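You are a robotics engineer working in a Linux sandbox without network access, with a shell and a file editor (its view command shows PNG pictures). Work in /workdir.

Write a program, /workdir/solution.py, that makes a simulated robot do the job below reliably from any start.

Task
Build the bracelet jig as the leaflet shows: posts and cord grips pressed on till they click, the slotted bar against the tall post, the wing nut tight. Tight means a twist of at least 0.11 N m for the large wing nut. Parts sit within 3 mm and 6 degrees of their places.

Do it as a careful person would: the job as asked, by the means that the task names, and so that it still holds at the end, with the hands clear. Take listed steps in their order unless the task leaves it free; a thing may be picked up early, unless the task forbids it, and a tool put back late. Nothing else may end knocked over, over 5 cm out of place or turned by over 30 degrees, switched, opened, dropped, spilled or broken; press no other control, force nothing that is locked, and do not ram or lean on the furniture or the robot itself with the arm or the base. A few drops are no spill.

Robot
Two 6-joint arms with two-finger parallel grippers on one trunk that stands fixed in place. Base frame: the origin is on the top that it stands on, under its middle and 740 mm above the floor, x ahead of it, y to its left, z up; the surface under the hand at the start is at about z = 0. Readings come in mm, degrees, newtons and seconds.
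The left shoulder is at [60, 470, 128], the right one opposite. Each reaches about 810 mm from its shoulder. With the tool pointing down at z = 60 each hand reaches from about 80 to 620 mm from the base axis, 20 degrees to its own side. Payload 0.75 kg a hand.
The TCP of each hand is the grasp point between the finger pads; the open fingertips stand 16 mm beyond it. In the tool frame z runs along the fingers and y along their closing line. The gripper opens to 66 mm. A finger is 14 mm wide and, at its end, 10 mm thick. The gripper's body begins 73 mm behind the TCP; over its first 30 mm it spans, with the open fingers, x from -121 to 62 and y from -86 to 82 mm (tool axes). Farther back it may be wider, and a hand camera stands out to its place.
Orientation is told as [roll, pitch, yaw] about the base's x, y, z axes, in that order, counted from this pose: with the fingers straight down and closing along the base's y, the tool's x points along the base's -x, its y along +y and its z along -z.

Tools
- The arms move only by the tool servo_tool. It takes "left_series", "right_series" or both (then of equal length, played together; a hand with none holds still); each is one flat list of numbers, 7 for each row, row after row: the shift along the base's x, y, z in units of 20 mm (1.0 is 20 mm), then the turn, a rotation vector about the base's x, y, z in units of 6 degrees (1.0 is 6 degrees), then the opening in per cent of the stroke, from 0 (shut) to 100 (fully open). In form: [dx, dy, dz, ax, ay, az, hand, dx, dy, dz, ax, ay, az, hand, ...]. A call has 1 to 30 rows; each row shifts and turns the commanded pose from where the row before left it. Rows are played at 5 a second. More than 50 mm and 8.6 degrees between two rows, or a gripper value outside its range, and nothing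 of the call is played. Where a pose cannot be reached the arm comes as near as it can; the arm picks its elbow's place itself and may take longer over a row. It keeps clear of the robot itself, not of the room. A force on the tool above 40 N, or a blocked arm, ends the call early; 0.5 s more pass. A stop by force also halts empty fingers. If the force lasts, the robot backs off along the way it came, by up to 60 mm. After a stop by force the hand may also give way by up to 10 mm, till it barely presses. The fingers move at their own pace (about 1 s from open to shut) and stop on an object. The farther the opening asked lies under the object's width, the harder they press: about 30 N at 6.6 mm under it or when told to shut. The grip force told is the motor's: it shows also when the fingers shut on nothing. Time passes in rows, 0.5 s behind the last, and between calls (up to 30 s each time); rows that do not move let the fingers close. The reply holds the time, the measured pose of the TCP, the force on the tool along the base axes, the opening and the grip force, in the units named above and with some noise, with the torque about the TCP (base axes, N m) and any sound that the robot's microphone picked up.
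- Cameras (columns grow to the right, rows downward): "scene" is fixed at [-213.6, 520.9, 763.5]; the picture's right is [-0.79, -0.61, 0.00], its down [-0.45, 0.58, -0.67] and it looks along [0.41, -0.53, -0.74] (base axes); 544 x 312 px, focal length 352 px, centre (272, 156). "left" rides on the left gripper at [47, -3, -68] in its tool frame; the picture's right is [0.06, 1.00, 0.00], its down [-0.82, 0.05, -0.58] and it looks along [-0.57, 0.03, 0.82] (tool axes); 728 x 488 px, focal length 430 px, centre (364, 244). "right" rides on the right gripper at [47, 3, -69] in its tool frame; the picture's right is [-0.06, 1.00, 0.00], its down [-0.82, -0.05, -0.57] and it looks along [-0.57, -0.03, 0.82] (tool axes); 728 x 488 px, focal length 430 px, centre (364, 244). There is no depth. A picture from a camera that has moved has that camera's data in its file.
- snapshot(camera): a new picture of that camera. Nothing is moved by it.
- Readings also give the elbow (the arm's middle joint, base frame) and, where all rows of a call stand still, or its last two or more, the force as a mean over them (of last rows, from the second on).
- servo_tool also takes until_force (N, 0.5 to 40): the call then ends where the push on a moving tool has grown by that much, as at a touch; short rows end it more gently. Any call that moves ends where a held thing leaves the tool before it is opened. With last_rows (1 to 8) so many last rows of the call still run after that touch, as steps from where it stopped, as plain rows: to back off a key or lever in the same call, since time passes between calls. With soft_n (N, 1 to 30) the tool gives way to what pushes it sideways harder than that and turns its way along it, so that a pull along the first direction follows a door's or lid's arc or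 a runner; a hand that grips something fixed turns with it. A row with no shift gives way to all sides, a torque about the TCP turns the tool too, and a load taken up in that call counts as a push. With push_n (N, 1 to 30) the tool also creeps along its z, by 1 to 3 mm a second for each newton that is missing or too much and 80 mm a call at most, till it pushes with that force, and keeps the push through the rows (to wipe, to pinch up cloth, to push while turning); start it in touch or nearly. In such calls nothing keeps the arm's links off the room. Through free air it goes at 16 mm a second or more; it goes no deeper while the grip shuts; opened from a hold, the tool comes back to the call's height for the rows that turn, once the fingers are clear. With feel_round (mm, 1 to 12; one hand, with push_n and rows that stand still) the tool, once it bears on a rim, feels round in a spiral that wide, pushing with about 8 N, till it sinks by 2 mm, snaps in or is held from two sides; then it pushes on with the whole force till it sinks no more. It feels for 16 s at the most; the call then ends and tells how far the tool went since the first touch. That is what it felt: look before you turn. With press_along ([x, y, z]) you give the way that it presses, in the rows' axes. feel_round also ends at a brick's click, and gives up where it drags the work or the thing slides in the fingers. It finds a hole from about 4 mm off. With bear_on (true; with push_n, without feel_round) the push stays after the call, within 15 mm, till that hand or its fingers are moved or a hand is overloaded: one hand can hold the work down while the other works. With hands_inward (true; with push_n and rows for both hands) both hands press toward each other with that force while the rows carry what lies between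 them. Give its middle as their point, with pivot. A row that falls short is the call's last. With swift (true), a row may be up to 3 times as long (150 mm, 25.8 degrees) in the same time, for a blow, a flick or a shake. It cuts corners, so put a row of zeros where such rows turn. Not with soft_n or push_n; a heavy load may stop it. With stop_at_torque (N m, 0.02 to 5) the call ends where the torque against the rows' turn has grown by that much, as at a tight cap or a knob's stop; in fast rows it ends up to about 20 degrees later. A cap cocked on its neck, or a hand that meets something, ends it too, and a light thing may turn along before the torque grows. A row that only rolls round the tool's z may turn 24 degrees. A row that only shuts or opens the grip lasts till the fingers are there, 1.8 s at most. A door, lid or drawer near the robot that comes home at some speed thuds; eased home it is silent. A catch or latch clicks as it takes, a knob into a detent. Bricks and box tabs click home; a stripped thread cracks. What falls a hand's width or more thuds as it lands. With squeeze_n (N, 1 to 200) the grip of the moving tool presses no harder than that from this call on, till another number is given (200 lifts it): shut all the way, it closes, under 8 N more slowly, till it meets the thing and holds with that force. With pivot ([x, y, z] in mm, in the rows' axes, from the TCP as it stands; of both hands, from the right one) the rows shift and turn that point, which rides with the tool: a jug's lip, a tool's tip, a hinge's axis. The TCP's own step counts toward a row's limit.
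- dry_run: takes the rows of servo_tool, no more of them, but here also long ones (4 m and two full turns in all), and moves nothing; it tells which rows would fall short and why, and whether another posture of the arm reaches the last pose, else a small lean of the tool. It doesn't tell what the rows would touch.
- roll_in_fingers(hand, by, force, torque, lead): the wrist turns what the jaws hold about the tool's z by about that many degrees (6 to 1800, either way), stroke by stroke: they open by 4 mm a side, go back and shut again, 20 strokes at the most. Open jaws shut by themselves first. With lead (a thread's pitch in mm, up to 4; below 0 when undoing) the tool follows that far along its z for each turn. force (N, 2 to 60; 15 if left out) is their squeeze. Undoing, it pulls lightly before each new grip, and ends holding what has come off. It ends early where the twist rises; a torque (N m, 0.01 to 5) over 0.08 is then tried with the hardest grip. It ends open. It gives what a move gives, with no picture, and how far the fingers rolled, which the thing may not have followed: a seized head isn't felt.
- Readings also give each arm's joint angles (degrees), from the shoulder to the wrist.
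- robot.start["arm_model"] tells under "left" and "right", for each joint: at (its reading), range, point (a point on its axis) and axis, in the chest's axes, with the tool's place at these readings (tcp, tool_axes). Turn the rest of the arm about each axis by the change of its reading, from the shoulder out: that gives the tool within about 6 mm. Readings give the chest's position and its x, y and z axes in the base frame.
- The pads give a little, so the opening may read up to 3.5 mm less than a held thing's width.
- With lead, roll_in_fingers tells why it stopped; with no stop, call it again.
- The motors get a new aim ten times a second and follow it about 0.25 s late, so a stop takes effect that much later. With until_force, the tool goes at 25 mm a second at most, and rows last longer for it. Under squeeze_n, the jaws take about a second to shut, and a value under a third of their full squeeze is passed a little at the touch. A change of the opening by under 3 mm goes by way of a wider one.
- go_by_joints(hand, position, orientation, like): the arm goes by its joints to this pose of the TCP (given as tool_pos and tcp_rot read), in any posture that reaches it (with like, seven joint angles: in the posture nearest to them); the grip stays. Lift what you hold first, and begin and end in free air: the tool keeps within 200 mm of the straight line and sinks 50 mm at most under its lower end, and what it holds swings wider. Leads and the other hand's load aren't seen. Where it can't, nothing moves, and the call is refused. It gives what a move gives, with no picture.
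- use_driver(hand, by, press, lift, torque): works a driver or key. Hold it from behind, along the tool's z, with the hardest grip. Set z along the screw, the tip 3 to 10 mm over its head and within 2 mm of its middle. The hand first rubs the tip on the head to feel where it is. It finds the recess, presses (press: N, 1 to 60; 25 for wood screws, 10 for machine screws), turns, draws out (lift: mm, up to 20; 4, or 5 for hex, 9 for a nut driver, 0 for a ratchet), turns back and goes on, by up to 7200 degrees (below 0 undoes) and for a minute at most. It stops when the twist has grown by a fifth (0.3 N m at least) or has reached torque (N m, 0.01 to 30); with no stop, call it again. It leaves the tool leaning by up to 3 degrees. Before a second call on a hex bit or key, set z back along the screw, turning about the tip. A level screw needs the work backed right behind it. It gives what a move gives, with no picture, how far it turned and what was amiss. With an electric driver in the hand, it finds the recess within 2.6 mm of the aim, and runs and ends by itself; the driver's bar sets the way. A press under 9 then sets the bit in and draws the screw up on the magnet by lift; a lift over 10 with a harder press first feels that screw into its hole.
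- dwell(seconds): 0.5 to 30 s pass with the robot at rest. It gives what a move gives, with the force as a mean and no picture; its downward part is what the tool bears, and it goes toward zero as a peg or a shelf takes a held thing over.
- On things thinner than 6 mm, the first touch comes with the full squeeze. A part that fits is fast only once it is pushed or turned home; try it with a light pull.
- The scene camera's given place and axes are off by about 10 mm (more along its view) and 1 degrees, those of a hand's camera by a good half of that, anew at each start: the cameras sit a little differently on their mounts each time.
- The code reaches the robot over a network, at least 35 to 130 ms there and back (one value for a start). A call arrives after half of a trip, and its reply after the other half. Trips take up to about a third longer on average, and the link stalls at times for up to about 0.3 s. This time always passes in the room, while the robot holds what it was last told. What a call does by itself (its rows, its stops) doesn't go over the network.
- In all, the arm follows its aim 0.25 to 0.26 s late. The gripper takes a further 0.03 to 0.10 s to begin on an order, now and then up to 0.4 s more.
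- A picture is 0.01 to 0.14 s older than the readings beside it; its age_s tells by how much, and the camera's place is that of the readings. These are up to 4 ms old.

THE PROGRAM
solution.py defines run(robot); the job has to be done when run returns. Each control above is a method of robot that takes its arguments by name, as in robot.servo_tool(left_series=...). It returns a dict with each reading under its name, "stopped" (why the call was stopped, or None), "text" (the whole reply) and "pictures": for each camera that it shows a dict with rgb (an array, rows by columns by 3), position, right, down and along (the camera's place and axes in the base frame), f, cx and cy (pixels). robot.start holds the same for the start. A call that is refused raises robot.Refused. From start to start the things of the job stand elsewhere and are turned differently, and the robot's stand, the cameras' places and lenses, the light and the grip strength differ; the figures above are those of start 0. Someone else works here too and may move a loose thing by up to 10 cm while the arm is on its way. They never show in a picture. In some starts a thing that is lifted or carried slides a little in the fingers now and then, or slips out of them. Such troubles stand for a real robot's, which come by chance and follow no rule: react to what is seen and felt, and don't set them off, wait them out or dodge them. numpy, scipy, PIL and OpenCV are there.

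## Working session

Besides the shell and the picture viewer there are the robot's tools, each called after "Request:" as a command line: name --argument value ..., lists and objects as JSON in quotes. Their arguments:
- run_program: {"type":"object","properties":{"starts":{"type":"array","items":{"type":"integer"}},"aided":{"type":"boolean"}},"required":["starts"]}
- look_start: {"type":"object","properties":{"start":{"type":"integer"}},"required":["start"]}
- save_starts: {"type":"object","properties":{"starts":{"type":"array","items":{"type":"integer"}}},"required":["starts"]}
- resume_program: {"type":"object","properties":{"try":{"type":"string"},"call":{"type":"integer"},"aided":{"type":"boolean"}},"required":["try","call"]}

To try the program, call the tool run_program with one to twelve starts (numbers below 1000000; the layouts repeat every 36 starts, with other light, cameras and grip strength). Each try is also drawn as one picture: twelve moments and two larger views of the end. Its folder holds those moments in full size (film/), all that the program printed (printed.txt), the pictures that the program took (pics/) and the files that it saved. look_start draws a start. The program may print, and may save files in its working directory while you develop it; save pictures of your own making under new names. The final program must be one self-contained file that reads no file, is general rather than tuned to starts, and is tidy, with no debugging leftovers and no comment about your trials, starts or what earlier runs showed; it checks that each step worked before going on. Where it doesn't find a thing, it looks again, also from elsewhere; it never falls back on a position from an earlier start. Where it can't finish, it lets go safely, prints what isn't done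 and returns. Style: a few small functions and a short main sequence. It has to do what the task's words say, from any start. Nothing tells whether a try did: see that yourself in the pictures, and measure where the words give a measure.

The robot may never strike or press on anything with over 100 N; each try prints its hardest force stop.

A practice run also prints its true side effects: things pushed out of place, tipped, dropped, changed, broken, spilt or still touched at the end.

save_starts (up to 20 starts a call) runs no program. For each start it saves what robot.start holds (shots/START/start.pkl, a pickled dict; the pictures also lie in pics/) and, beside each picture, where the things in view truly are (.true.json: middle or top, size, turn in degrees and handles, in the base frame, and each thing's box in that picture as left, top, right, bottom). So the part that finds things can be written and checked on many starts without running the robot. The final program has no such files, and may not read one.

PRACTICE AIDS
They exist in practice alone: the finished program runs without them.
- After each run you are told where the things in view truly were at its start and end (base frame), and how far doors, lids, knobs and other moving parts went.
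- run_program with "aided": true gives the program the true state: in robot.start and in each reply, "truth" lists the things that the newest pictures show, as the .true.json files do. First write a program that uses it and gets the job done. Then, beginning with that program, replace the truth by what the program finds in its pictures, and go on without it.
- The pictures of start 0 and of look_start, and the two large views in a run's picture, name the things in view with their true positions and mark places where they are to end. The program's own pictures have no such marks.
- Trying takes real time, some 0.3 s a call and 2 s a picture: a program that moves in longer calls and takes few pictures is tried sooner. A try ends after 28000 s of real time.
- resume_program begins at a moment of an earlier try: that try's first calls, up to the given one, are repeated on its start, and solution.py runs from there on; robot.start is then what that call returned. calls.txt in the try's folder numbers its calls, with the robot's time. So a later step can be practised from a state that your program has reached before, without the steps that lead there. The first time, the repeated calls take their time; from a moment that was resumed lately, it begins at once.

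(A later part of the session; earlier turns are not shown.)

```bash
cd /workdir/dev; cat src/e_reach.py src/f_arm.py src/g_world.py
```

```text
# The arms

DOWN = np.diag([-1.0, 1, -1, 1])
SIDES = {"left": 1, "right": -1}
LINKS = [(0, 0, 0), (0, 0, 0), (60, 0, 300), (300, 0, 0), (0, 0, 0), (0, 0, 0)]
AXES = np.eye(3)[[2, 1, 1, 0, 1, 0]]
WRIST = pose((199.7, 0, 0), (0, -90, 0)) @ DOWN
STIFFNESS = np.array([2.0, 3.6, 5.7, 1.2, 2.0, 1.2])
SAG = np.array([0, 1.3, 1.7, 5, 5, 0])
PINCH = (3, 0, 10)
LOW, HIGH = np.array([(-170, -98, -56, -100, 20, -167), (170, 64, 82, 100, 120, 167)])
BODY = np.array([*[(0, y, -100, 32) for y in (-56, -20, 20, 56)],
                 (44, 0, -82, 20), (-55, 0, -115, 28), (-92, 0, -108, 36), (0, 0, -150, 42), (0, 0, -205, 42)])


def shoulder(side):
    return np.array([60, 470 * SIDES[side], 128.0])


def chain(side, joints):
    """The frames of the six joints and of the tool."""
    frames = [pose(shoulder(side))]
    for link, axis, angle in zip(LINKS, AXES, joints):
        frames.append(frames[-1] @ pose(link, axis * angle))
    return frames[1:] + [frames[-1] @ WRIST]


def joints_for(side, tools):
    """Joint angles, elbow up, for one tool pose or many; the arm is stretched where it cannot reach."""
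    wrist = tools @ inv(WRIST)
    x, y, z = np.moveaxis(wrist[..., :3, 3] - shoulder(side), -1, 0)
    upper, fore, crook = np.hypot(60, 300), 300, np.arctan2(60, 300)
    span = np.minimum(np.sqrt(x * x + y * y + z * z), upper + fore - 0.01)
    swing = np.arctan2(y, x)
    lift = np.arctan2(np.hypot(x, y), z) - np.arccos((upper ** 2 + span ** 2 - fore ** 2) / (2 * upper * span)) - crook
    bend = np.pi / 2 - np.arccos((upper ** 2 + fore ** 2 - span ** 2) / (2 * upper * fore)) + crook
    w = Rotation.from_euler("ZY", np.stack([swing, lift + bend], -1)).inv().as_matrix() @ wrist[..., :3, :3]
    return np.degrees(np.stack([swing, lift, bend, np.arctan2(w[..., 1, 0], -w[..., 2, 0]),
                                np.arccos(np.clip(w[..., 0, 0], -1, 1)), np.arctan2(w[..., 0, 1], w[..., 0, 2])], -1))


def strain(side, tools, offsets=0):
    """How awkward tool poses are for an arm: 0 when easy, infinite beyond its reach."""
    joints = joints_for(side, tools) - offsets
    room = np.minimum(joints - LOW, HIGH - joints)
    cost = (np.maximum(1 - room / [10, 10, 30, 10, 15, 15], 0) ** 2) @ [1, 1, 3, 1, 1, 1]
    return np.where(room.min(-1) < 0, np.inf, cost)


def levers(side, joints, point=pose(PINCH)):
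    """How a point of the tool moves (mm) for a degree of each joint."""
    *frames, tool = chain(side, joints)
    return np.radians([np.cross(f[:3, :3] @ axis, (tool @ point - f)[:3, 3]) for f, axis in zip(frames, AXES)])


def dead_band(side, joints):
    """How far each joint's aim can go either way before friction lets it follow (somewhat less, to be safe)."""
    reach = np.hypot(*(chain(side, joints)[-1][:3, 3] - shoulder(side))[:2])
    return np.array([0.07, 0.0015 * reach, 0.27, 0.07, 0.17, 0.1])


def finger_spheres(opening):
    """Spheres (x, y, z, radius) in the tool's frame that cover the fingers."""
    finger = np.array([(3.8, 3, 10, 6), (-2, 3, 10, 6), (2.5, 6, -3, 10), (1, 10, -22, 16), (-2, 18, -46, 22)])
    finger[:, 1] += opening / 2
    return np.vstack([finger, finger * [1, -1, 1, 1]])


def hand_spheres(opening):
    return np.vstack([finger_spheres(opening), BODY])


class Trouble(Exception):
    """A step did not go as planned."""


class Arm:
    """One arm. Its poses are true ones, in the base frame: the readings corrected by joint offsets and a skew."""

    def __init__(self, robot, side):
        self.robot, self.side = robot, side
        self.held = self.held_width = self.grip = self.origin = self.table_colour = None
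        self.opening, self.clicks = 66, 0
        self.offsets, self.skew, self.slack, self.push, self.moves = np.zeros(6), np.eye(4), np.zeros(6), 0, 0
        self.note(robot.start)
        self.aim = self.aim_for(self.joints)
        self.hand_eye = inv(told_pose(robot.start["pictures"][side])) @ chain(side, self.joints)[-1]

    def note(self, reply):
        self.reply, self.width = reply, reply[self.side + "_grip_width"]
        reading = pose(reply[self.side + "_tool_pos"])
        reading[:3, :3] = Rotation.from_euler("xyz", reply[self.side + "_tcp_rot"], degrees=True).as_matrix()
        self.joints = joints_for(self.side, reading @ DOWN)

    def tool(self, joints=None):
        return chain(self.side, (self.joints if joints is None else joints) + self.offsets)[-1] @ self.skew

    def camera(self, joints=None):
        return self.tool(joints) @ inv(self.hand_eye)

    def joints_at(self, tool):
        return joints_for(self.side, tool @ inv(self.skew)) - self.offsets

    def aim_for(self, joints):
        """Where the soft joints must be aimed to stand there against friction, their weight and the push."""
        give = np.degrees(levers(self.side, joints)[:, 2]) * (SAG - self.push / STIFFNESS) / 1000
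        return joints + give + self.slack

    def send(self, aims, **options):
        """Aims the joints at one set of angles after the other and lets them come to rest. False if stopped short."""
        knots = [chain(self.side, aim)[-1] for aim in [self.aim, *aims, *[aims[-1]] * 4]]
        path = knots[:1] + [m for pair in zip(knots, knots[1:]) for m in line(*pair, 48, 8.4)]
        rows = [[*(b - a)[:3, 3] / 20, *turn_of(b @ inv(a)) / 6, self.opening / 0.66] for a, b in zip(path, path[1:])]
        for first in range(0, len(rows), 30):
            series = np.ravel(rows[first:first + 30]).tolist()
            self.note(self.robot.servo_tool(**{self.side + "_series": series}, **options))
            self.clicks += len(re.findall("heard.*(?:snap|click)", self.reply["text"]))
            if why := self.reply["stopped"] or "short by" in self.reply["text"] and "out of reach":
                self.push, self.slack, self.moves = 0, np.zeros(6), 0
                self.aim = self.aim_for(self.joints)
                miss = gap(chain(self.side, self.aim)[-1], path[-1])
                if "torque grew" in why or why == "out of reach" and np.abs(miss).max() < 5:
                    return False
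                raise Trouble(f"the {self.side} arm was stopped: {why}")
        self.aim = aims[-1]
        return True

    def play(self, tools):
        """Moves through these poses, one a row. A stop leaves the aim in doubt, so each move after it refines that."""
        joints, aims = self.joints, []
        self.moves += 1
        self.aim = self.aim - np.clip(self.aim - self.aim_for(joints), -1.5, 1.5) / min(self.moves + 1, 15)
        error = np.clip(self.aim - self.aim_for(joints), -0.8, 0.8)
        for tool, self.push in zip(tools, np.linspace(self.push, 0, len(tools) + 1)[1:]):
            before, joints = joints, self.joints_at(tool)
            band = dead_band(self.side, joints)
            self.slack = np.clip(self.slack + 5 * (joints - before), -band, band)
            aims.append(self.aim_for(joints) + error)
        self.send(aims)

    def slide(self, goal, pace=20):
        """Moves in a straight line, at most pace mm a row."""
        self.play(line(self.tool(), goal, pace))

    def bear(self, push):
        """Pushes down on what is under the hand; with no push, the joints are left to stand by their friction."""
        self.push, self.slack = push, np.eye(6)[1] * dead_band(self.side, self.joints) * np.sign(push)
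        self.send(np.linspace(self.aim, self.aim_for(self.joints), 4)[1:])

    def dip(self, depth):
        """Lowers the hand by the shoulder alone, so that the play of the other joints cannot lead it astray."""
        turn = np.eye(6)[1] * depth / -levers(self.side, self.joints)[1, 2]
        self.slack[1] = np.sign(depth) * dead_band(self.side, self.joints)[1]
        aim = np.where(turn, self.aim_for(self.joints + turn), self.aim)
        self.send(np.linspace(self.aim, aim, 6)[1:])

    def land(self):
        """Lowers the hand till it bears lightly on something."""
        for _ in range(9):
            height = self.tool()[2, 3]
            self.dip(4)
            if height - self.tool()[2, 3] < 1.2:
                break
        self.bear(0)

    def roll(self, angle, **options):
        """Turns the last joint alone."""
        return self.send(self.aim + np.linspace(0, np.eye(6)[5] * angle, int(abs(angle) / 8) + 2)[1:], **options)

    def settle(self, goal, point=pose(PINCH), sideways=0.7, height=2.5):
        """Brings a point of the tool near its goal: after wide misses from above, after small ones by two joints."""
        drops, step = [], gap(self.tool(), goal)
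        if np.hypot(*step[:2]) > 12 or abs(step[5]) > 15:
            up, over = (lifted(m, max(goal[2, 3] + 45 - m[2, 3], 0)) for m in (self.tool(), goal))
            self.play(line(self.tool(), up) + line(up, over))
        for _ in range(8):
            miss = ((goal - self.tool()) @ point)[:3, 3]
            drops.append(-miss[2])
            if len(drops) > 2 and min(drops[-3:]) > max(height, drops[-3] - 0.5):
                return self.bear(0)
            if abs(miss[2]) > height or np.hypot(*miss[:2]) > 4 or np.abs(gap(self.tool(), goal)[3:]).max() > 1.3:
                self.slide(goal)
            elif np.hypot(*miss[:2]) > sideways:
                joints = self.joints.copy()
                joints[[0, 4]] += np.linalg.solve(levers(self.side, joints, point)[[0, 4], :2].T, miss[:2])
                self.play([self.tool(joints)])
            else:
                return

    def set_fingers(self, opening):
        self.opening = min(opening, 66)
        self.send([self.aim])

    def twist(self):
        return self.reply[self.side + "_torque"][2]

    def snapshot(self):
        return self.joints, self.robot.snapshot(camera=self.side)["pictures"][self.side]

    def find_fingers(self, view):
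        """Learns how the camera sits on the gripper from where the fingers show in its picture."""
        doubt = spread(8, 8, 8, 0.6, 0.6, 0.6)
        m, support, _ = fit(view, view.fingers, self.hand_eye, self.hand_eye, doubt, reaches=(60, 40, 25, 14, 7, 4))
        trace("fingers", self.side, support, gap(self.hand_eye, m))  #dev
        if support > 0.85:
            self.hand_eye = m
        return support > 0.85


# Where things are

ARM_DOUBT = spread(*[2.8] * 6, 0.6, 0.6, 0.6, 0.6, 0.6, 0.6)
CAMERA_WOBBLE = spread(0.3, 0.3, 0.3, 0.15, 0.15, 0.15)
MODEL_DOUBT = spread(0.3, 0.3, 0.3, 0.4, 0.4, 0.4)
LEANING = 10, 15
ROLLING = {"wing nut": spread(0, 0, 0, 0, 0, 15)}
WIDE = 40, 25, 14, 7, 4
Sighting = collections.namedtuple("Sighting", "score shown view m sure")


def level_doubt(m, shift, turn, lift=0.0, tilt=0.0):
    """Covariance, in a pose's own axes, of shifts and turns along the table and of lifts and tilts out of it."""
    axes = np.kron(np.eye(2), m[:3, :3].T)
    return axes @ spread(shift, shift, lift, tilt, tilt, turn) @ axes.T


def levelled(m, lie):
    """The nearest pose that rests on the table in the given way."""
    m = m @ inv(lie)
    return flat(*m[:2, 3], 0, yaw_of(m)) @ lie


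class Stay:
    """A part for as long as it lies still, with the sightings of it."""

    def __init__(self, m, doubt):
        self.first, self.m, self.stiff, self.sightings = m, m, inv(doubt), []


class World:
    """Where the parts are and how far the arms' readings are off, fitted together to all sightings."""

    def __init__(self, arms):
        self.arms, self.shapes, self.seats = arms, dict(SHAPES), {"base": np.eye(4)}
        self.stays, self.now, self.done, self.clicked, self.tried = [], {}, [], set(), collections.Counter()
        self.handled, self.lost = set(), set()
        self.put("robot", np.eye(4))

    def place(self, name):
        return self.now[name].m

    def put(self, name, m, shift=60, leaning=False):
        """Takes a part to have come to rest at about this pose: flat on the table if it is nearly so."""
        level = min((levelled(m, lie) for lie in LIES.get(name, [np.eye(4)])), key=lambda f: np.abs(gap(f, m)).max())
        m, slack = (m, LEANING) if leaning or np.abs(gap(level, m)).max() > 4 else (level, (0.2, 0.2))
        self.stays = [stay for stay in self.stays if len(stay.sightings) > 1 or stay in self.now.values()]
        self.now[name] = Stay(m, level_doubt(m, shift, shift / 2, *slack) + ROLLING.get(name, 0))
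        self.stays.append(self.now[name])
        self.adjust()

    def join(self, name, seat):
        """Takes a part to sit on the base, with which it is sighted from now on; with no seat, to have come off."""
        self.seats[name] = seat
        if seat is None:
            del self.seats[name]
        parts = [(SHAPES[name], seat) for name, seat in self.seats.items()]
        solids = [(kind, apply(seat, points)) for shape, seat in parts for kind, points in shape.solids]
        self.shapes["base"] = Shape(*solids, hulls=[q @ inv(seat) for shape, seat in parts for q in shape.hulls])

    def rates(self, arm, joints, m, stay=None):
        """How a pose, as the camera sees it, changes with the unknowns."""
        frames = chain(arm.side, joints + arm.offsets)
        moves = np.c_[np.array([carried(f)[:, 3:] @ a for f, a in zip(frames, AXES)]).T, carried(frames[-1] @ arm.skew)]
        rates = np.zeros((6, 24 + 6 * len(self.stays)))
        rates[:, 12 * self.arms.index(arm):][:, :12] = -carried(inv(m)) @ moves
        if stay:
            rates[:, 24 + 6 * self.stays.index(stay):][:, :6] = np.eye(6)
        return rates

    def adjust(self):
        """One robust least-squares step, in which sightings from near an arm's present posture count most."""
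        normal = block_diag(*[inv(ARM_DOUBT)] * 2, *[stay.stiff for stay in self.stays])
        pull = -normal @ np.concatenate([*[np.r_[arm.offsets, gap(np.eye(4), arm.skew)] for arm in self.arms],
                                         *[gap(stay.first, stay.m) for stay in self.stays]])
        for stay in self.stays:
            for arm, joints, m, weight, fresh in stay.sightings:
                miss, rates = gap(inv(arm.camera(joints)) @ stay.m, m), self.rates(arm, joints, stay.m, stay)
                weight = weight / (1 + min(np.sum(np.square(joints - arm.joints)[:5]) / 200, 6))
                weight = weight / (1 + (not fresh) * miss @ weight @ miss / 15)
                normal, pull = normal + rates.T @ weight @ rates, pull + rates.T @ weight @ miss
        self.cover = inv(normal)
        step = (self.cover @ pull).reshape(-1, 6)
        for arm, offsets, skew in zip(self.arms, step[0:4:2], step[1:4:2]):
            arm.offsets, arm.skew = arm.offsets + offsets, nudge(arm.skew, skew)
        for stay, x in zip(self.stays, step[4:]):
            stay.m = nudge(stay.m, x)

    def doubt(self, view, m, stay=None):
        rates, wobble = self.rates(view.arm, view.joints, m, stay), carried(inv(m) @ view.camera())
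        return rates @ self.cover @ rates.T + 4 * wobble @ CAMERA_WOBBLE @ wobble.T

    def learn(self, name, seen):
        wobble = carried(inv(seen.m))
        weight = inv(inv(seen.sure + 1e-5 * np.eye(6)) + wobble @ CAMERA_WOBBLE @ wobble.T + MODEL_DOUBT)
        sightings = self.now[name].sightings
        sightings.append([seen.view.arm, seen.view.joints, seen.m, weight, True])
        self.adjust()
        sightings[-1][-1] = False
        self.adjust()

    def others(self, view, *names):
        """Whatever else may show in a view, as (shape, pose in the camera's frame)."""
        eye = inv(view.camera())
        bodies = [(self.shapes[other], eye @ self.place(other)) for other in self.now if other not in names]
        bodies = [(shape, m) for shape, m in bodies if view.inside(view.project(apply(m, shape.point[::5]))).any()]
        if view.held and view.held not in names:
            bodies.append((self.shapes[view.held], view.arm.hand_eye @ view.arm.grip))
        return bodies + [(view.fingers, view.arm.hand_eye)]

    def maps(self, name, view):
        """A view, where it shows a part's colour, and where other things are in the way."""
        others = self.others(view, name, "rest" if name == "washer" else None)
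        return view, view.colour_of(self.shapes[name]), view.mask(others, 8 if name == "wing nut" else 2)

    def sight(self, name, view, start, prior, doubt, reaches=(14, 7, 4)):
        """Fits a part to a view, from a pose near the one it has."""
        shape, eye, others = self.shapes[name], inv(view.camera()), self.others(view, name)
        m, support, sure = fit(view, shape, eye @ start, eye @ prior, doubt, others, reaches)
        colour, shown = agreement(view, shape, m, others)
        return Sighting(support * min(1, colour / 0.6), shown, view, m, sure)

    def track(self, name, view, m=None):
        """Sights a part about where it is taken to be, or about the given pose. None if it is out of view."""
        shape, stay = self.shapes[name], self.now.get(name)
        m = stay.m if m is None else m
        if np.abs(visible_edges(view, shape, inv(view.camera()) @ m, self.others(view, name))[2]).sum() < 130:
            return None
        slack = (3, 4) if name in self.handled and not stay else (0.3, 0.3)
        doubt = self.doubt(view, m, stay) + level_doubt(m, 2, 2, *slack) + ROLLING.get(name, 0)
        seen = self.sight(name, view, m, m, doubt)
        if seen.score < 0.85:
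            rng, shift = np.random.default_rng(0), min(np.sqrt(np.trace(doubt[:3, :3])), 20)
            places = rng.normal(size=(600, 3)) * [shift, shift, 5] + [*m[:2, 3], 0]
            starts = [search([self.maps(name, view)], shape, pose([*-m[:2, 3], 0]) @ m, places, 1)[0][1]]
            if name == "wing nut" and stay:
                scatter = rng.multivariate_normal(np.zeros(6), level_doubt(m, 3, 10) + ROLLING[name], 30)
                starts += [nudge(m, x) for x in scatter]
            tries = [self.sight(name, view, start, m, doubt) for start in starts]
            tries += [seen, self.sight(name, view, m, m, doubt, WIDE)]
            misses = [gap(inv(view.camera()) @ m, s.m) for s in tries]
            seen = tries[np.argmax([s.score - 0.002 * x @ inv(doubt) @ x for s, x in zip(tries, misses)])]
        return seen

    def sight_seated(self, name, base, starts, doubt):
        """How well a part shows on the base, in the picture of a sighting of that, and where in the base's frame."""
        view, shape, tries = base.view, SHAPES[name], []
        others = [(SHAPES[other], base.m @ seat) for other, seat in self.seats.items() if other != name]
        others += self.others(view, "base", name)
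        for start in starts:
            m, support, _ = fit(view, shape, base.m @ start, base.m @ start, doubt, others, WIDE[1:])
            tries.append((support * min(1, agreement(view, shape, m, others)[0] / 0.6), inv(base.m) @ m))
        return max(tries, key=lambda t: t[0])

    def candidates(self, name, views, lie):
        """The few likeliest (sighting, pose) of a part that rests in a given way, each from one view."""
        shape, hits, fitted = self.shapes[name], [], []
        points = apply(lie, shape.point)
        for maps in [self.maps(name, view) for view in views]:
            height = points[:, 2].mean()
            if name == "wing nut":
                hits += [(score, maps[0], m @ lie) for score, m in lone_specks(*maps, height)]
            elif len(places := seed_places(*maps, height, np.ptp(points, axis=0).max())):
                hits += [(score, maps[0], m) for score, m in search([maps], shape, lie, places, 2)]
        whole = 360 if name in ("base", "bar") or tilt_of(lie) > 1 else 180
        for score, view, m in sorted(hits, key=lambda hit: -hit[0])[:6]:
            doubt = self.doubt(view, m) + level_doubt(m, 6, 15, *(LEANING if name in self.handled else (0.3, 0.5)))
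            starts = [spun(m @ inv(lie), yaw) @ lie for yaw in range(0, whole, 30 if name == "wing nut" else 180)]
            seen = max((self.sight(name, view, m, m, doubt) for m in starts), key=lambda seen: seen.score)
            trace("  try", name, views.index(view), score, m[:2, 3], np.array(seen[:2]))  #dev
            if seen.score > 0.65 and seen.shown > 0.4:
                m = view.camera() @ seen.m
                fitted.append((seen, m if name in self.handled else levelled(m, lie)))
        return sorted(fitted, key=lambda f: -f[0].score * (0.7 + 0.3 * f[0].shown))[:3]

    def rating(self, name, views, seen, m):
        """How well the three best views bear out a pose; missing views count as undecided."""
        others = [self.track(name, view, m) for view in views if view is not seen.view
                  and agreement(view, self.shapes[name], inv(view.camera()) @ m, self.others(view, name))[1] > 0.6]
        scores = [seen.score * (0.8 + 0.2 * seen.shown)] + [other.score for other in others if other]
        trace("  rating", name, m[:3, 3], tilt_of(m), np.array(scores))  #dev
        return np.mean((sorted(scores)[::-1] + [0.72] * 2)[:3])

    def find(self, name, views):
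        """Searches whole views for a part: as it should lie, and in other ways unless that gives a clear match."""
        self.now.pop(name, None)
        self.lost.discard(name)
        rated = []
        for k, lie in enumerate(LIES[name]):
            if not any(rating > 0.8 for _, rating, _, _ in rated):
                for seen, m in self.candidates(name, views, lie):
                    rating = self.rating(name, views, seen, m)
                    rated.append((rating - 0.06 * (k > 0), rating, seen, m))
        self.rated = max([r[1] for r in rated], default=0)  #dev
        rated = [r for r in rated if r[1] > 0.735]
        if not rated:
            return False
        _, _, seen, m = max(rated, key=lambda r: r[0])
        self.put(name, m, leaning=name in self.handled)
        self.learn(name, seen)
        for view in sorted(views, key=lambda v: v.arm is not seen.view.arm):
            again = view is not seen.view and self.track(name, view)
            if again and again.score > 0.8:
                self.learn(name, again)
        if name in self.handled:
            self.put(name, self.place(name), 6)
        return True

    def find_leaflet(self, views):
        """Finds the leaflet's stand (or else the table's end) ahead of the robot, to keep the hands off it."""
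        self.now.pop("leaflet", None)
        grid, rows = box(range(4, 728, 10), range(4, 488, 10), [0])[:, :2].astype(int), []
        for view in views:
            hidden = view.mask(self.others(view), 6)[grid[:, 1], grid[:, 0]]
            uv = grid[(view.ground(grid, 0)[:, 0] > 290) & (hidden == 0)]
            eye = np.tile(view.camera()[:3, 3], (len(uv), 1))
            rows.append(np.c_[eye, view.ground(uv, 0), np.zeros(len(uv)), view.paper[uv[:, 1], uv[:, 0]]])
        eyes, grounds, paper = np.split(np.vstack(rows), [3, 6], axis=1)

        def misfit(place):
            eye, ground = (apply(inv(flat(*place[:2], 0, place[2])), points) for points in (eyes, grounds))
            before, behind = (p[:, 1] + 96 - 0.506 * p[:, 2] for p in (eye, ground))
            along = eye[:, 0] + (ground - eye)[:, 0] * before / (before - behind)
            return np.sum(((behind > 0) & (np.abs(along) < 210)) != paper[:, 0])

        x, y, yaw = differential_evolution(misfit, [(380, 650), (-300, 300), (-115, -65)], seed=0, polish=False).x
        trace("leaflet", x, y, yaw)  #dev
        self.put("leaflet", flat(x, y, 0, yaw))
```

```bash
cd /workdir/dev; cat src/h_plan.py src/i_steps.py
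```

```text
# Planning

SEATS = {"tall post": flat(-95, 0, 29.8), "bar": flat(9, 0, 29.8), "washer": flat(42, 0, 40.6),
         "wing nut": flat(42, 0, 43.6), "short post": flat(95, 0, 40.6),
         "red grip": flat(-95, 0, 77.8), "green grip": flat(95, 0, 77.6)}
SUPPORTS = {"short post": "bar", "green grip": "short post"}
HOLDS = {"base": [((0, 0, 20), 0, 42)], "bar": [((x, 0, 8.5), 0, 42) for x in (8, -12)],
         "washer": [((0, 0, 3.5), yaw, 22) for yaw in range(0, 180, 20)], "wing nut": [((0, 0, 10.5), 90, 33)]}
HOLDS |= {name: [((0, 0, z), 90, 18), ((0, 0, z), 0, 42)] for name, z in (("tall post", 37), ("short post", 26))}
HOLDS |= {name: [((0, 0, 10), 90, 24.4), ((0, 0, 10), 0, 49)] for name in ("red grip", "green grip")}
SPARE_HOLDS = {"bar": [((x, 0, 7), 0, 42) for x in (-40, 36)], "base": [((x, 0, 20), 0, 42) for x in (-25, 25)],
               "tall post": [((0, 0, z), 0, 42) for z in (10, 24, 48)],
               "short post": [((0, 0, z), 0, 42) for z in (10, 37)], "wing nut": [((0, 0, 9), 0, 12)]}
HUB = pose((0, 0, 11.2)) @ DOWN @ inv(pose((0.5, 0, 10)))
SWEEP = np.array([(92 * np.cos(a), 92 * np.sin(a), -108, 36) for a in np.radians(range(0, 360, 20))])
HOVERING = BODY[-4:] - [0, 0, 60, 0]
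MAST = np.vstack([rod(0, 0, (32, 110)), rod(-150, 0, (36, 570))])
KEPT_CLEAR = [planes_of(points) for points in (
    rod(0, 0, (60, 0), (60, 46)), rod(0, 0, (40, 40), (40, 110)), np.vstack([MAST, MAST - [0, 0, 160]]),
    *[rod(60, y, (r, 0), (r, top)) for y in (-470, 470) for r, top in ((125, 80), (80, 150))])]
RELAY = 3.5
Grasp = collections.namedtuple("Grasp", "tool width fitting")


def grasps_for(name):
    """The ways to hold a part: some from above for fitting it, others only for moving it or setting it upright."""
    pinch, most = (pose((1, 0, 10)), 0) if name == "wing nut" else (pose(PINCH), 20)
    leans = range(-20, 21, 10) if name in ("base", "bar", "washer") else range(-180, 180, 10)
    return [Grasp(pose(at, (0, 0, yaw + flip)) @ pose(turn=(0, lean, 0)) @ DOWN @ inv(pinch), width,
                  abs(lean) <= most and (at, yaw, width) in HOLDS[name])
            for at, yaw, width in HOLDS[name] + SPARE_HOLDS.get(name, []) for flip in (0, 180) for lean in leans]


GRASPS = {name: grasps_for(name) for name in HOLDS}


def seats_for(world, name):
    """The seat of a part in the base's frame, in each turn that is as good as the others."""
    under, step = SUPPORTS.get(name), {"bar": 360, "washer": 30, "wing nut": 30}.get(name, 180)
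    seat = world.seats[under] @ inv(SEATS[under]) @ SEATS[name] if under in world.seats else SEATS[name]
    return np.array([seat @ flat(0, 0, 0, yaw) for yaw in range(0, 360, step)])


def room_from(hulls, tools, spheres):
    """For each tool pose, the least gap between convex hulls and spheres that ride with the tool."""
    centres = np.hstack(tools @ np.c_[spheres[:, :3], np.ones(len(spheres))].T).astype(np.float32)
    least = functools.reduce(np.minimum, ((q.astype(np.float32) @ centres).max(0) for q in hulls))
    return (least.reshape(len(tools), -1) - spheres[:, 3]).min(1)


def clearance(world, tools, spheres, *spared):
    """The same gap to the things on the table."""
    names = set(world.now) - set(spared)
    return room_from([q @ inv(world.place(name)) for name in names for q in world.shapes[name].hulls], tools, spheres)


def headroom(tools, spheres):
    """For each tool pose, how high the lowest of the spheres is over the table."""
    return (tools[:, 2, :3] @ spheres[:, :3].T + tools[:, 2, 3:] - spheres[:, 3]).min(1)


def outline_spheres(shape):
    points = shape.point
    points = points[np.unique(points // 9 @ [1, 100, 10000], return_index=True)[1]]
    return np.c_[points, np.full(len(points), 2)]


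def grasp_spheres(grasp):
    return np.vstack([finger_spheres(grasp.width + 6), hand_spheres(min(grasp.width + 16, 66)), HOVERING])


def crowding(room):
    return np.where(room < -3, np.inf, np.maximum(2 - room / 10, 0) ** 2 - 3 * np.minimum(room, 0))


def grasp_costs(world, arm, name, places, fitting=False, spared=()):
    """How hard it is to hold a part at each of many places (rows) with each of its grasps (columns)."""
    costs = np.full((len(places), len(GRASPS[name])), np.inf)
    for k, grasp in enumerate(GRASPS[name]):
        tools, spheres = places @ grasp.tool, grasp_spheres(grasp)
        lean = 180 - tilt_of(tools)
        i = np.flatnonzero((lean < 60) & (headroom(tools, BODY) > 2))
        if len(i) and (grasp.fitting or not fitting):
            cost = strain(arm.side, tools[i], arm.offsets) + strain(arm.side, drawn_back(tools[i], 50), arm.offsets)
            if fitting and name == "wing nut":
                cost += strain(arm.side, tools[i], arm.offsets - np.eye(6)[5] * 95)
            i, cost = i[np.isfinite(cost)], cost[np.isfinite(cost)]
            if len(i):
                cost += crowding(clearance(world, tools[i], spheres, name, *spared, *["base"] * fitting))
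                cost += 0.5 * np.maximum(6 - room_from(KEPT_CLEAR, tools[i], spheres), 0)
                cost += (lean[i] / np.where(fitting | (tools[i, 2] @ [*PINCH, 1] < 8), 15, 25)) ** 2
                costs[i, k] = cost + grasp.width / 60 + 4 * (grasp.width < 15) + 0.4 * world.tried[name, arm.side, k]
    return costs


def hold_costs(world, name, places, fitting=False, spared=()):
    """The same for the grasps of both arms, the left one's first."""
    return np.hstack([grasp_costs(world, arm, name, places, fitting, spared) for arm in world.arms])


def hold_of(world, name, column):
    """The arm and the grasp's number that a column of such costs stands for."""
    side, k = divmod(column, len(GRASPS[name]))
    return world.arms[side], k


def cheapest(costs):
    return np.unravel_index(costs.argmin(), costs.shape)


def free_spots(world, name, lie, turn):
    """Poses on the table at which a part would stand clear of everything, and the cost of how tight they are."""
    grid = box(range(110, 311, 25), range(-210, 211, 30), range(0, 360, turn))
    spots = np.array([flat(x, y, 0, yaw) @ lie for x, y, yaw in grid])
    outline = outline_spheres(world.shapes[name])
    spots = spots[(spots[:, 0, :3] @ outline[:, :3].T + spots[:, 0, 3:]).max(1) < 345]
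    room = clearance(world, spots, outline, name)
    return spots[room > 14], (np.maximum(50 - room[room > 14], 0) / 25) ** 2


def stopovers(world, name, onward):
    """Poses in which a part can be let go on the table, those it then rests in, and the costs from there by hold.

    A part that lies can be let go a little short of upright: it then drops onto its foot.
    """
    lying, options = tilt_of(world.place(name)) > 20, []
    for lie in LIES[name] if lying else [np.eye(4)]:
        spots, tight = free_spots(world, name, lie, 30)
        there = hold_costs(world, name, spots)
        options.append((spots, spots, there, there + tight[:, None]))
        for turn in (25, -25) if lying and tilt_of(lie) < 1 else ():
            tipped = spots @ resting(name, (turn, 0, 0))
            options.append((tipped, spots, hold_costs(world, name, tipped) + 1, there + tight[:, None]))
    releases, spots, put, take = (np.concatenate(a) for a in zip(*options))
    for _ in range(3):
        costs = put + RELAY + (take + onward).min(1, keepdims=True)
        onward = np.minimum(onward, costs.min(0))
    return releases, spots, costs


def picking_costs(world, bases, name):
    """With the jig at each of many places (rows), how hard it is to get a part into each hold when its turn comes."""
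    earlier = list(SEATS)[:list(SEATS).index(name)]
    jig = SHAPES["base"].hulls + [q @ inv(SEATS[each]) for each in earlier for q in SHAPES[each].hulls]
    alone = hold_costs(world, name, world.place(name)[None], spared=["base", *earlier])[0]
    costs = np.full((len(bases), len(alone)), 25.0)
    for hold in np.argsort(alone)[:24]:
        grasp = GRASPS[name][hold_of(world, name, hold)[1]]
        room = room_from(jig, inv(bases) @ world.place(name) @ grasp.tool, grasp_spheres(grasp))
        costs[:, hold] = np.minimum(alone[hold] + crowding(room), 25)
    return np.minimum(costs, costs.min(1, keepdims=True) + RELAY + 2)


def workplace_costs(world, bases, names):
    """For each place of the base, how hard it is to fetch the named parts and fit them on it there."""
    total = np.zeros(len(bases))
    for name in names:
        costs = 0 if name in world.seats else picking_costs(world, bases, name)[:, None]
        if name != "washer":
            seats = bases[:, None] @ seats_for(world, name)[::3 if name == "wing nut" else 1]
            costs = costs + hold_costs(world, name, seats.reshape(-1, 4, 4), True).reshape(*seats.shape[:2], -1)
        total += np.min(costs, (1, 2)) if np.ndim(costs) else 0
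    if "wing nut" in names:
        room = clearance(world, bases @ SEATS["wing nut"] @ HUB, SWEEP, "base")
        total += np.where(room < 5, np.inf, np.maximum(3.5 - room / 10, 0) ** 2)
    return total


def swing(arm, start, goal):
    """Poses along which the joints turn evenly."""
    a, b = joints_for(arm.side, start), joints_for(arm.side, goal)
    knots = [chain(arm.side, a + (b - a) * t)[-1] for t in np.linspace(0, 1, int(np.abs(b - a).max() / 5) + 2)]
    return [m for pair in zip(knots, knots[1:]) for m in line(*pair, 30)]


def routes(arm, goal):
    """Ways to a pose as (up, across, down): higher and higher, straight or bent away from the robot's mast."""
    start = arm.tool()
    for k, height in enumerate(np.arange(min(start[2, 3], goal[2, 3]), 300, 20)):
        up, over = (lifted(m, max(height - m[2, 3], 0)) for m in (start, goal))
        straight = swing(arm, up, over)
        for bend in 0, 60, 120:
            bulge = bend * np.sin(np.linspace(0, np.pi, len(straight)))
            across = np.array([outward(m, way) for m, way in zip(straight, bulge)])
            if k == bend == 0 or np.isfinite(strain(arm.side, across, arm.offsets)).all():
                yield line(start, up), across, line(over, goal)


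def travel(world, arm, goal):
    """Goes up, over and down to a pose, no higher than it takes to clear everything."""
    spheres, best = hand_spheres(max(arm.width, arm.opening)), (-np.inf, [])
    if arm.held:
        outline = outline_spheres(world.shapes[arm.held])
        spheres = np.vstack([spheres, np.c_[apply(arm.grip, outline[:, :3]), outline[:, 3]]])
    for up, across, down in routes(arm, goal):
        room = min(clearance(world, across, spheres).min(), headroom(across, spheres).min(), 18)
        if room > best[0] + 0.5:
            best = room, [*up, *across, *down]
        if room == 18:
            break
    trace("travel", arm.side, goal[:3, 3], best[0])  #dev
    if best[0] < 3:
        raise Trouble(f"the {arm.side} arm has no free way")
    arm.play(best[1])


def park(world, arm):
    home = flat(260, 470 * SIDES[arm.side], 240) @ DOWN
    if np.linalg.norm(gap(arm.tool(), home)[:3]) > 70:
        travel(world, arm, home)


def take_turn(world, arm):
    """Gets the other arm out of this one's way."""
    park(world, world.arms[1 - world.arms.index(arm)])


# Finding and moving parts

LOOKOUTS = (200, 65, 0, 20), (200, 340, 0, 20), (115, 300, -50, 10), (145, 205, 140, 10), (145, 35, 140, 10)
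LOOSE = "bar", "base", "rest", "red grip", "green grip", "tall post", "short post", "washer", "wing nut"


def look_around(world, arm, shift):
    """Views of one arm's half of the table, from lookouts moved by shift."""
    side, shots = SIDES[arm.side], []
    take_turn(world, arm)
    for x, y, yaw, pitch in np.add(LOOKOUTS, shift):
        travel(world, arm, flat(x, y * side, 240, yaw * side) @ pose(turn=(0, pitch, 0)) @ DOWN)
        shots.append(arm.snapshot())
    first = arm.table_colour is None
    if first:
        arm.table_colour = np.median([bluest(picture) for _, picture in shots], axis=0)
    views = [View(arm, joints, picture) for joints, picture in shots]
    if first:
        any(arm.find_fingers(view) for view in views)
    return views


def still_there(world, name, views):
    """Whether the views bear out where a part is taken to be."""
    if name not in world.now or name in world.lost:
        return False
    sightings = [seen for view in views if (seen := world.track(name, view)) and seen.shown > 0.6]
    good = [seen for seen in sightings if seen.score > 0.8]
    if len(good) * 2 <= len(sightings):
        return False
    world.put(name, world.place(name), 15)
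    for seen in good:
        world.learn(name, seen)
    return True


def survey(world, missing):
    """Looks over the table, anew from other lookouts if need be, till these parts are found."""
    views = []
    for shift in (0, 0, 0, 0), (45, -30, 25, -5), (-10, 45, -20, 0):
        views += [view for arm in world.arms for view in look_around(world, arm, shift)]
        unsure = [name for name in missing if not still_there(world, name, views)]
        for name in unsure:
            world.now.pop(name, None)
        for name in unsure:
            if name == "wing nut" and "leaflet" not in world.now:
                world.find_leaflet(views)
            world.find(name, views)
            trace("found", name, name in world.now and np.r_[world.place(name)[:3, 3], yaw_of(world.place(name)), tilt_of(world.place(name))], world.rated)  #dev
        missing = [name for name in missing if name not in world.now and name != "rest"]
        if not missing:
            return
    raise Trouble("not found: " + ", ".join(missing))


def check_hold(world, arm, view):
    """Finds out how the held part sits in the fingers by now."""
    m, about_pinch = arm.hand_eye @ arm.grip, carried(inv(arm.grip) @ pose(PINCH))
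    doubt = about_pinch @ spread(2, 0.5, 2, 1, 4, 1.5) @ about_pinch.T
    tries = [fit(view, world.shapes[arm.held], m, m, scale * doubt, world.others(view, arm.held), reaches)
             for scale, reaches in ((1, WIDE[3:]), (1, WIDE[1:]), (9, (60, *WIDE)))]
    seen, support, _ = tries[np.argmax([support - 0.06 * k for k, (_, support, _) in enumerate(tries)])]
    trace("held", arm.held, np.array([t[1] for t in tries]), gap(m, seen))  #dev
    if arm.width < arm.held_width - 4 or support < 0.45:
        raise Trouble(f"the {arm.held} slipped")
    arm.grip = inv(arm.hand_eye) @ seen


def check_ends(world, view, seen):
    """The short post's ends are much alike: makes sure that it is not the other way round."""
    turned = world.place("short post") @ pose((0, 0, 47), (0, 180, 0))
    other = world.track("short post", view, turned)
    if other and other.score > max(seen.score + 0.06, 0.85):
        world.put("short post", turned, 15)
        raise Trouble("the short post is the other way round")


def look(world, arm, name):
    """Takes a picture, checks what the hand holds in it, and sights a part. None if that is out of view."""
    view = View(arm, *arm.snapshot())
    keep(world, arm, name)  #dev
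    if arm.held:
        check_hold(world, arm, view)
    seen, least = name and world.track(name, view), 0.5 if name == "wing nut" else 0.6
    for good, leaning in (0.7, False), (least, name != "base"):
        if seen and seen.score < good:
            world.put(name, world.place(name), 30, leaning)
            seen = max(seen, world.track(name, view), key=lambda seen: seen.score)
    trace("look", name, seen and (np.array(seen[:2]), gap(inv(view.camera()) @ world.place(name), seen.m)))  #dev
    shot(world, view, name, seen)  #dev
    if seen:
        if seen.score < least:
            world.lost.add(name)
            raise Trouble(f"the {name} is not where it was")
        miss = gap(inv(view.camera()) @ world.place(name), seen.m)
        if np.linalg.norm(miss[:3]) > 8 or np.linalg.norm(miss[3:]) > 6:
            world.put(name, world.place(name), 30)
        world.learn(name, seen)
        if name == "short post":
            check_ends(world, view, seen)
    return seen


def off_table(tool):
    """The pose, levelled and raised if the fingers would reach under the table, and how low they were."""
    pinch = apply(tool, PINCH)
    if apply(tool, box((-7, 8.8), (-25, 25), [16]))[:, 2].min() < 0:
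        tool = pose(pinch, np.degrees(np.cross(tool[:3, 1], unit(tool[:3, 1] * [1, 1, 0])))) @ pose(-pinch) @ tool
    tips = apply(tool, [(-7, 0, 16), (8.8, 0, 16)])
    way = pinch - np.average(tips, 0, np.exp(tips[:, 2].min() - tips[:, 2]))
    return pose(way / way[2] * max(-tips[:, 2].min(), 0)) @ tool, tips[:, 2].min()


def pick(world, name, hold):
    """Takes a part and lifts it a little. Gives the arm that holds it."""
    arm, k = hold_of(world, name, hold)
    grasp = GRASPS[name][k]
    trace("option", name, arm.side, k, grasp.width, tilt_of(grasp.tool), tilt_of(world.place(name) @ grasp.tool))  #dev
    world.tried[name, arm.side, k] += 1
    world.handled.add(name)
    take_turn(world, arm)
    arm.opening = min(grasp.width + 16, 66)
    travel(world, arm, drawn_back(world.place(name) @ grasp.tool, 65))
    for way, sideways, slack in (25, 2, 5), (0, 1, 1.3):
        if not look(world, arm, name) or np.isinf(grasp_costs(world, arm, name, world.place(name)[None])[0, k]):
            raise Trouble(f"the {name} cannot be taken as planned")
        goal, lowest = off_table(world.place(name) @ grasp.tool)
        arm.settle(lifted(drawn_back(goal, way), 4 * (lowest < 0)), sideways=sideways, height=slack)
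    if lowest < 0:
        arm.land()
    arm.set_fingers(0)
    trace("grip", arm.width, gap(goal, arm.tool()))  #dev
    if not -4 < arm.width - grasp.width < 1.5:
        world.lost.add(name)
        raise Trouble(f"the fingers did not close on the {name} as they should")
    arm.held, arm.held_width, arm.origin, arm.clicks = name, arm.width, world.now.pop(name).m, 0
    arm.grip = inv(arm.tool()) @ arm.origin
    arm.grip[1, 3] = inv(grasp.tool)[1, 3]
    pinched = apply(inv(arm.grip), PINCH)
    arm.slide(lifted(arm.tool(), 25))
    look(world, arm, None)
    if np.linalg.norm(apply(arm.grip, pinched) - PINCH) > 7:
        raise Trouble(f"the {name} slid in the fingers")
    return arm


def let_go(arm, opening=None):
    arm.held = None
    arm.set_fingers(opening or arm.width + 15)
    arm.slide(lifted(arm.tool(), 45))


def set_down(arm, place):
    """Lowers the held part till the table bears it, and lets go."""
    over = lifted(off_table(place @ inv(arm.grip))[0], 6)
    arm.slide(over, pace=6)
    arm.settle(over, sideways=1.5)
    arm.land()
    let_go(arm)


def shift(world, name, hold, release, place):
    """Moves a part to another place on the table."""
    trace("shift", name, hold, place[:3, 3], yaw_of(place), tilt_of(place))  #dev
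    arm = pick(world, name, hold)
    travel(world, arm, lifted(release @ inv(arm.grip), 25))
    look(world, arm, None)
    set_down(arm, release)
    world.put(name, place, 15)
    look(world, arm, name)
    checkpoint(world)  #dev


def fetch(world, name, seats):
    """Picks a part up for one of its seats; where that takes the other hand or another hold, it is set down first."""
    for _ in range(5):
        here = hold_costs(world, name, world.place(name)[None])
        final = hold_costs(world, name, world.place("base") @ seats, True)
        trace("fetch", name, (here + final).min())  #dev
        if (here + final).min() > RELAY + 2:
            releases, spots, costs = stopovers(world, name, final.min(0))
            trace("via", (here + costs).min())  #dev
            if (here + costs).min() < (here + final).min():
                spot, hold = cheapest(here + costs)
                shift(world, name, hold, releases[spot], spots[spot])
                continue
        if np.isinf(here + final).all():
            break
        seat, hold = cheapest(here + final)
        return pick(world, name, hold), seats[seat]
    raise Trouble(f"no way to bring the {name} to its seat")


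def place_base(world, names):
    """Moves the base to where the named parts can be fitted on it, unless it stands about as well already."""
    here = world.place("base")[None]
    cost = workplace_costs(world, here, names)[0]
    spots, tight = free_spots(world, "base", np.eye(4), 15)
    costs = hold_costs(world, "base", here) + hold_costs(world, "base", spots) + tight[:, None] + RELAY
    spots, costs = spots[costs.min(1) < cost], costs[costs.min(1) < cost]
    if len(spots):
        costs += workplace_costs(world, spots, names)[:, None]
        trace("workplace", cost, costs.min(), len(spots))  #dev
        if costs.min() < cost:
            spot, hold = cheapest(costs)
            shift(world, "base", hold, spots[spot], spots[spot])
```

```bash
cd /workdir/dev; cat src/j_fit.py
```

```text
# Fitting parts

def line_up(world, arm, seat, height, drop=0):
    """Brings the held part to a height over a seat in the base's frame, allowing for the arc of a dip by drop."""
    for looks in range(5):
        look(world, arm, "base")
        goal = world.place("base") @ seat @ inv(arm.grip)
        lever = levers(arm.side, arm.joints, arm.grip)[1]
        hover = pose(lever / lever[2] * drop) @ lifted(goal, height)
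        miss = gap(hover @ arm.grip, arm.tool() @ arm.grip)
        trace("miss", miss)  #dev
        if np.hypot(*miss[:2]) < 0.7 + 0.1 * looks and -2.5 < miss[2] < 3.5 and np.abs(miss[3:]).max() < 2:
            break
        arm.settle(hover, arm.grip)
        arm.bear(0)
    return goal


def carry_over(world, arm, seat, height):
    over = lifted(world.place("base") @ seat @ inv(arm.grip), height)
    if arm.held == "bar":
        over = min((over @ flat(0, y) for y in (-50, 50)),
                   key=lambda m: strain(arm.side, m) - min(clearance(world, m[None], hand_spheres(42)), 40) / 20)
    travel(world, arm, over)


def enter(world, name, entry, depth=2):
    """Fetches a part and lowers it till it has sunk below the tops of its pegs, which stand entry over the seat."""
    arm, seat = fetch(world, name, seats_for(world, name))
    carry_over(world, arm, seat, entry + 24)
    for x, y in (0, 0), (0, 0), (1.4, 0), (-1.4, 0), (0, 1.4), (0, -1.4), (0, 0):
        goal = line_up(world, arm, flat(x, y) @ seat, entry, 5)
        for _ in range(2):
            arm.dip(((arm.tool() - goal) @ arm.grip)[2, 3] - entry + 5)
            height = ((arm.tool() - goal) @ arm.grip)[2, 3]
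            trace("enter", name, ((arm.tool() - goal) @ arm.grip)[:3, 3])  #dev
            if height < entry - depth:
                arm.held = None
                world.join(name, seat)
                return arm, height
        arm.dip(-8)
        world.put("base", world.place("base"), 3)
    raise Trouble(f"the {name} did not go onto its seat")


def check_seat(world, arm, name):
    """Looks whether a part is on its seat and notes where it is. Gives its shift and turn from its place."""
    seat = seats_for(world, name)[0]
    starts, doubt = [world.seats.get(name, seat) if name == "bar" else seat], spread(2, 1.5, 1.5, 1.5, 1.5, 3)
    if name == "wing nut":
        starts = [world.seats.get(name, lifted(seat, 4)) @ flat(0, 0, 0, yaw) for yaw in range(0, 180, 20)]
        doubt = spread(0.3, 0.3, 2, 0.5, 0.5, 12)
    world.put("base", world.place("base"), 5)
    base = look(world, arm, "base")
    score, seen = world.sight_seated(name, base, starts, doubt) if base else (0, seat)
    miss = gap(seat, seen)
    trace("SEATED", name, score, miss)  #dev
    if score < 0.65 or np.hypot(miss[0] * (name != "bar"), miss[1]) > 4 or miss[2] < -3.5:
        raise Trouble(f"the {name} is not on its seat")
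    if name == "bar":
        seat = starts[0]
    elif name == "short post":
        seat = seat @ flat(*miss[:2], 0, miss[5])
    elif name == "wing nut":
        seat = seat @ flat(0, 0, max(miss[2], 0), yaw_of(seen))
    world.join(name, seat)
    return miss


def approach(world, name):
    """Brings the best placed hand over a part's seat. Gives the arm, and its pose for holding the part there."""
    seats = seats_for(world, name)
    costs = hold_costs(world, name, world.place("base") @ seats, True)
    seat, column = cheapest(costs)
    arm, k = hold_of(world, name, column)
    hold = seats[seat] @ GRASPS[name][k].tool
    if np.isinf(costs.min()):
        raise Trouble(f"the {name} on the jig is out of reach")
    take_turn(world, arm)
    arm.opening = min(GRASPS[name][k].width + 16, 66)
    travel(world, arm, lifted(world.place("base") @ hold, 45))
    return arm, hold


def take_hold(world, arm, hold):
    """Shuts the fingers on a part of the jig."""
    for height in 20, 0:
        arm.settle(lifted(world.place("base") @ hold, height), sideways=1, height=1.5)
        if height:
            look(world, arm, "base")
    arm.clicks = 0
    arm.set_fingers(0)


def press(world, arm, name):
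    """Presses harder and harder till the part clicks, and lets go of it."""
    for push in 14, 22, 30:
        arm.bear(push)
        trace("press", name, push, arm.clicks)  #dev
        if arm.clicks:
            world.clicked.add(name)
            break
    arm.bear(0)
    let_go(arm)


def press_on(world, name):
    """Presses a post onto its dowels, or a cord grip onto its post; with no click, takes it anew and presses again."""
    if name not in world.seats:
        arm, height = enter(world, name, 12 if "post" in name else 10)
        arm.slide(lifted(arm.tool(), -height), pace=3)
        press(world, arm, name)
        check_seat(world, arm, name)
    for _ in range(3):
        if name in world.clicked:
            return
        arm, hold = approach(world, name)
        take_hold(world, arm, lifted(hold, max(check_seat(world, arm, name)[2], 0)))
        press(world, arm, name)
        miss = check_seat(world, arm, name)
    if name not in world.clicked and miss[2] > 0.6:
        raise Trouble(f"the {name} does not click home")


def bar_gap(world, arm):
    """Looks how far the bar stands off the tall post, by trying one gap after the other on the whole jig's outline."""
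    view, place, scores = View(arm, *arm.snapshot()), world.place("base"), {}
    keep(world, arm, "base")  #dev
    doubt = world.doubt(view, place) + level_doubt(place, 5, 3, 0.3, 0.3)
    for space in 0, 1, 2, 3, 5, 7, 9, 12, 15:
        world.join("bar", SEATS["bar"] @ flat(space, 0))
        scores[space] = max(world.sight("base", view, place @ flat(x, 0), place, doubt, WIDE[k:]).score
                            for x, k in ((0, 1), (0, 3), (-space, 3)))
    space = max(scores, key=scores.get)
    trace("GAP", space, np.array(list(scores.values())))  #dev
    world.join("bar", SEATS["bar"] @ flat(space, 0))
    check_seat(world, arm, "bar")
    return space


def push_bar(world):
    """Till a look shows the bar against the tall post, takes hold of it and slides it there."""
    for allowed in 1, 1, 2, 2:
        if (space := bar_gap(world, approach(world, "short post")[0])) <= allowed:
            return
        arm, hold = approach(world, "bar")
        take_hold(world, arm, lifted(hold, 1))
        arm.slide(pose(-(space + 4) * world.place("base")[:3, 0]) @ arm.tool(), pace=2)
        let_go(arm)
    raise Trouble("the bar does not stay against the tall post")


def lay_bar(world, name):
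    """Lays the bar over the two pins, a little off the tall post, and slides it up against that."""
    if name not in world.seats:
        arm, seat = fetch(world, name, seats_for(world, name) @ flat(5, 0))
        carry_over(world, arm, seat, 48)
        arm.slide(lifted(line_up(world, arm, seat, 28), 4), pace=3)
        look(world, arm, None)
        for height in 4, -1:
            arm.slide(world.place("base") @ seat @ pose((-8, 0, height)) @ inv(arm.grip), pace=2)
        world.join(name, SEATS[name])
        let_go(arm)
    push_bar(world)


def lay_washer(world, name):
    if name not in world.seats:
        arm, _ = enter(world, name, 13, 3)
        let_go(arm)
        check_seat(world, arm, name)


def free_nut(arm):
    """Opens the fingers, wide only once their tips are off the washer."""
    if arm.opening == 0:
        arm.bear(0)
        arm.set_fingers(arm.width + 6)
        arm.dip(-3)
    arm.set_fingers(48)


def grip_hub(world, arm):
    """Opens, turns the wrist back, and takes the nut anew by its hub. Gives how high the nut stands over its seat."""
    for _ in range(4):
        free_nut(arm)
        arm.roll(-50 - arm.joints[5])
        height = check_seat(world, arm, "wing nut")[2]
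        hub = world.place("base") @ world.seats["wing nut"]
        goal = min((hub @ flat(0, 0, 0, flip) @ HUB for flip in (0, 180)), key=lambda m: abs(arm.joints_at(m)[5] + 65))
        arm.roll(arm.joints_at(goal)[5] - arm.joints[5])
        far = (arm.tool() - goal)[2, 3] > 15
        arm.settle(lifted(goal, 5 * far), pose((0, 0, 10)), sideways=1, height=1.6)
        if not far:
            arm.set_fingers(0)
            trace("hub", arm.width, gap(goal, arm.tool()))  #dev
            if 8 < arm.width < 16:
                arm.bear(10)
                if (goal - arm.tool())[2, 3] < 3.5:
                    return height
    raise Trouble("the fingers miss the nut's hub")


def stroke(arm):
    """Turns the nut as far as the wrist goes. True if it has met resistance."""
    return not arm.roll(150 - arm.joints[5], stop_at_torque=0.08)


def tighten(arm):
    """Turns on in small steps till the twist is high, or no longer grows much, and gives it as a mean over three."""
    arm.bear(16)
    twists, means = [0, 0], [0]
    while len(means) < 20 and means[-1] < 0.27 and sum(mean > 0.2 for mean in means) < 5:
        arm.roll(3.5)
        twists.append(arm.twist())
        means.append(np.mean(twists[-3:]))
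    trace("twists", np.array(twists), max(means))  #dev
    return max(means)


def run_down(world, arm):
    """Turns the nut down till it is about to clamp the bar."""
    for _ in range(24):
        height = grip_hub(world, arm)
        stroke(arm)
        if height < 2.6:
            free_nut(arm)
            return let_go(arm, 48)
    raise Trouble("the wing nut does not go down")


def screw_on(world, name):
    """Starts the nut by its wings, then runs it down and tightens it by its hub, pushing so the jig stays put."""
    if name in world.seats:
        arm, _ = approach(world, name)
    else:
        arm, height = enter(world, name, 10, 2.2)
        world.join(name, lifted(SEATS[name], height))
        arm.dip(max(height - 4, 1))
        arm.bear(8)
        arm.roll(min(90, 160 - arm.joints[5]), stop_at_torque=0.1)
    run_down(world, arm)
    push_bar(world)
    (arm, _), down = approach(world, name), False
    for _ in range(16):
        height = grip_hub(world, arm)
        if not down:
            down = stroke(arm)
        elif (twist := tighten(arm)) > 0.21 and height < 2.5:
            free_nut(arm)
            return let_go(arm, 48)
        else:
            down = twist > 0.13
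    raise Trouble("the wing nut does not get tight")


# The job

STEPS = {"tall post": press_on, "bar": lay_bar, "washer": lay_washer, "wing nut": screw_on,
         "short post": press_on, "red grip": press_on, "green grip": press_on}


def free_hands(world):
    """After a mishap: puts back what a hand still holds and draws the hands up."""
    for arm in world.arms:
        if arm.held and arm.width > 1.5:
            try:
                arm.slide(lifted(arm.tool(), 15))
                travel(world, arm, lifted(arm.origin @ inv(arm.grip), 30))
                name = arm.held
                set_down(arm, arm.origin)
                world.put(name, arm.origin, 15)
            except Trouble as trouble:
                print(trouble)
        if arm.tool()[2, 3] < 150 or arm.held:
            arm.bear(0)
            try:
                let_go(arm, 48 if arm.width < 16 else None)
            except Trouble:
                arm.slide(lifted(outward(arm.tool(), 40), 20))
        arm.set_fingers(66)


def take_stock(world):
    """Finds the loose parts. One that was last in a hand is looked for on its seat first."""
    doubtful = [name for name in STEPS if name in world.handled and name not in [*world.now, *world.done]]
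    for name in set(doubtful) - {"bar"}:
        world.join(name, None)
    survey(world, [name for name in LOOSE if name not in world.done + doubtful])
    for name in doubtful:
        try:
            check_seat(world, approach(world, name)[0], name)
        except Trouble:
            world.join(name, None)
            survey(world, [name])


def build(world):
    """Takes up the job from where it stands."""
    free_hands(world)
    take_stock(world)
    checkpoint(world)  #dev
    place_base(world, [name for name in STEPS if name not in world.done])
    for name, step in STEPS.items():
        if name not in world.done:
            step(world, name)
            world.done.append(name)
            checkpoint(world)  #dev


def withdraw(world):
    free_hands(world)
    for arm in world.arms:
        park(world, arm)


def attempt(task, world, times):
    """Tries a task till it ends without trouble."""
    for _ in range(times):
        try:
            return task(world)
        except Exception as trouble:
            trace("TROUBLE", trouble if isinstance(trouble, Trouble) else __import__("traceback").format_exc())  #dev
            print(trouble)


def run(robot):
    robot = SPY[0] = Spy(robot)  #dev
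    world = World([Arm(robot, side) for side in SIDES])
    attempt(build, world, 12)
    attempt(withdraw, world, 3)
    left = [name for name in STEPS if name not in world.done]
    print("Not done: " + ", ".join(left) if left else "The jig is built.")
```

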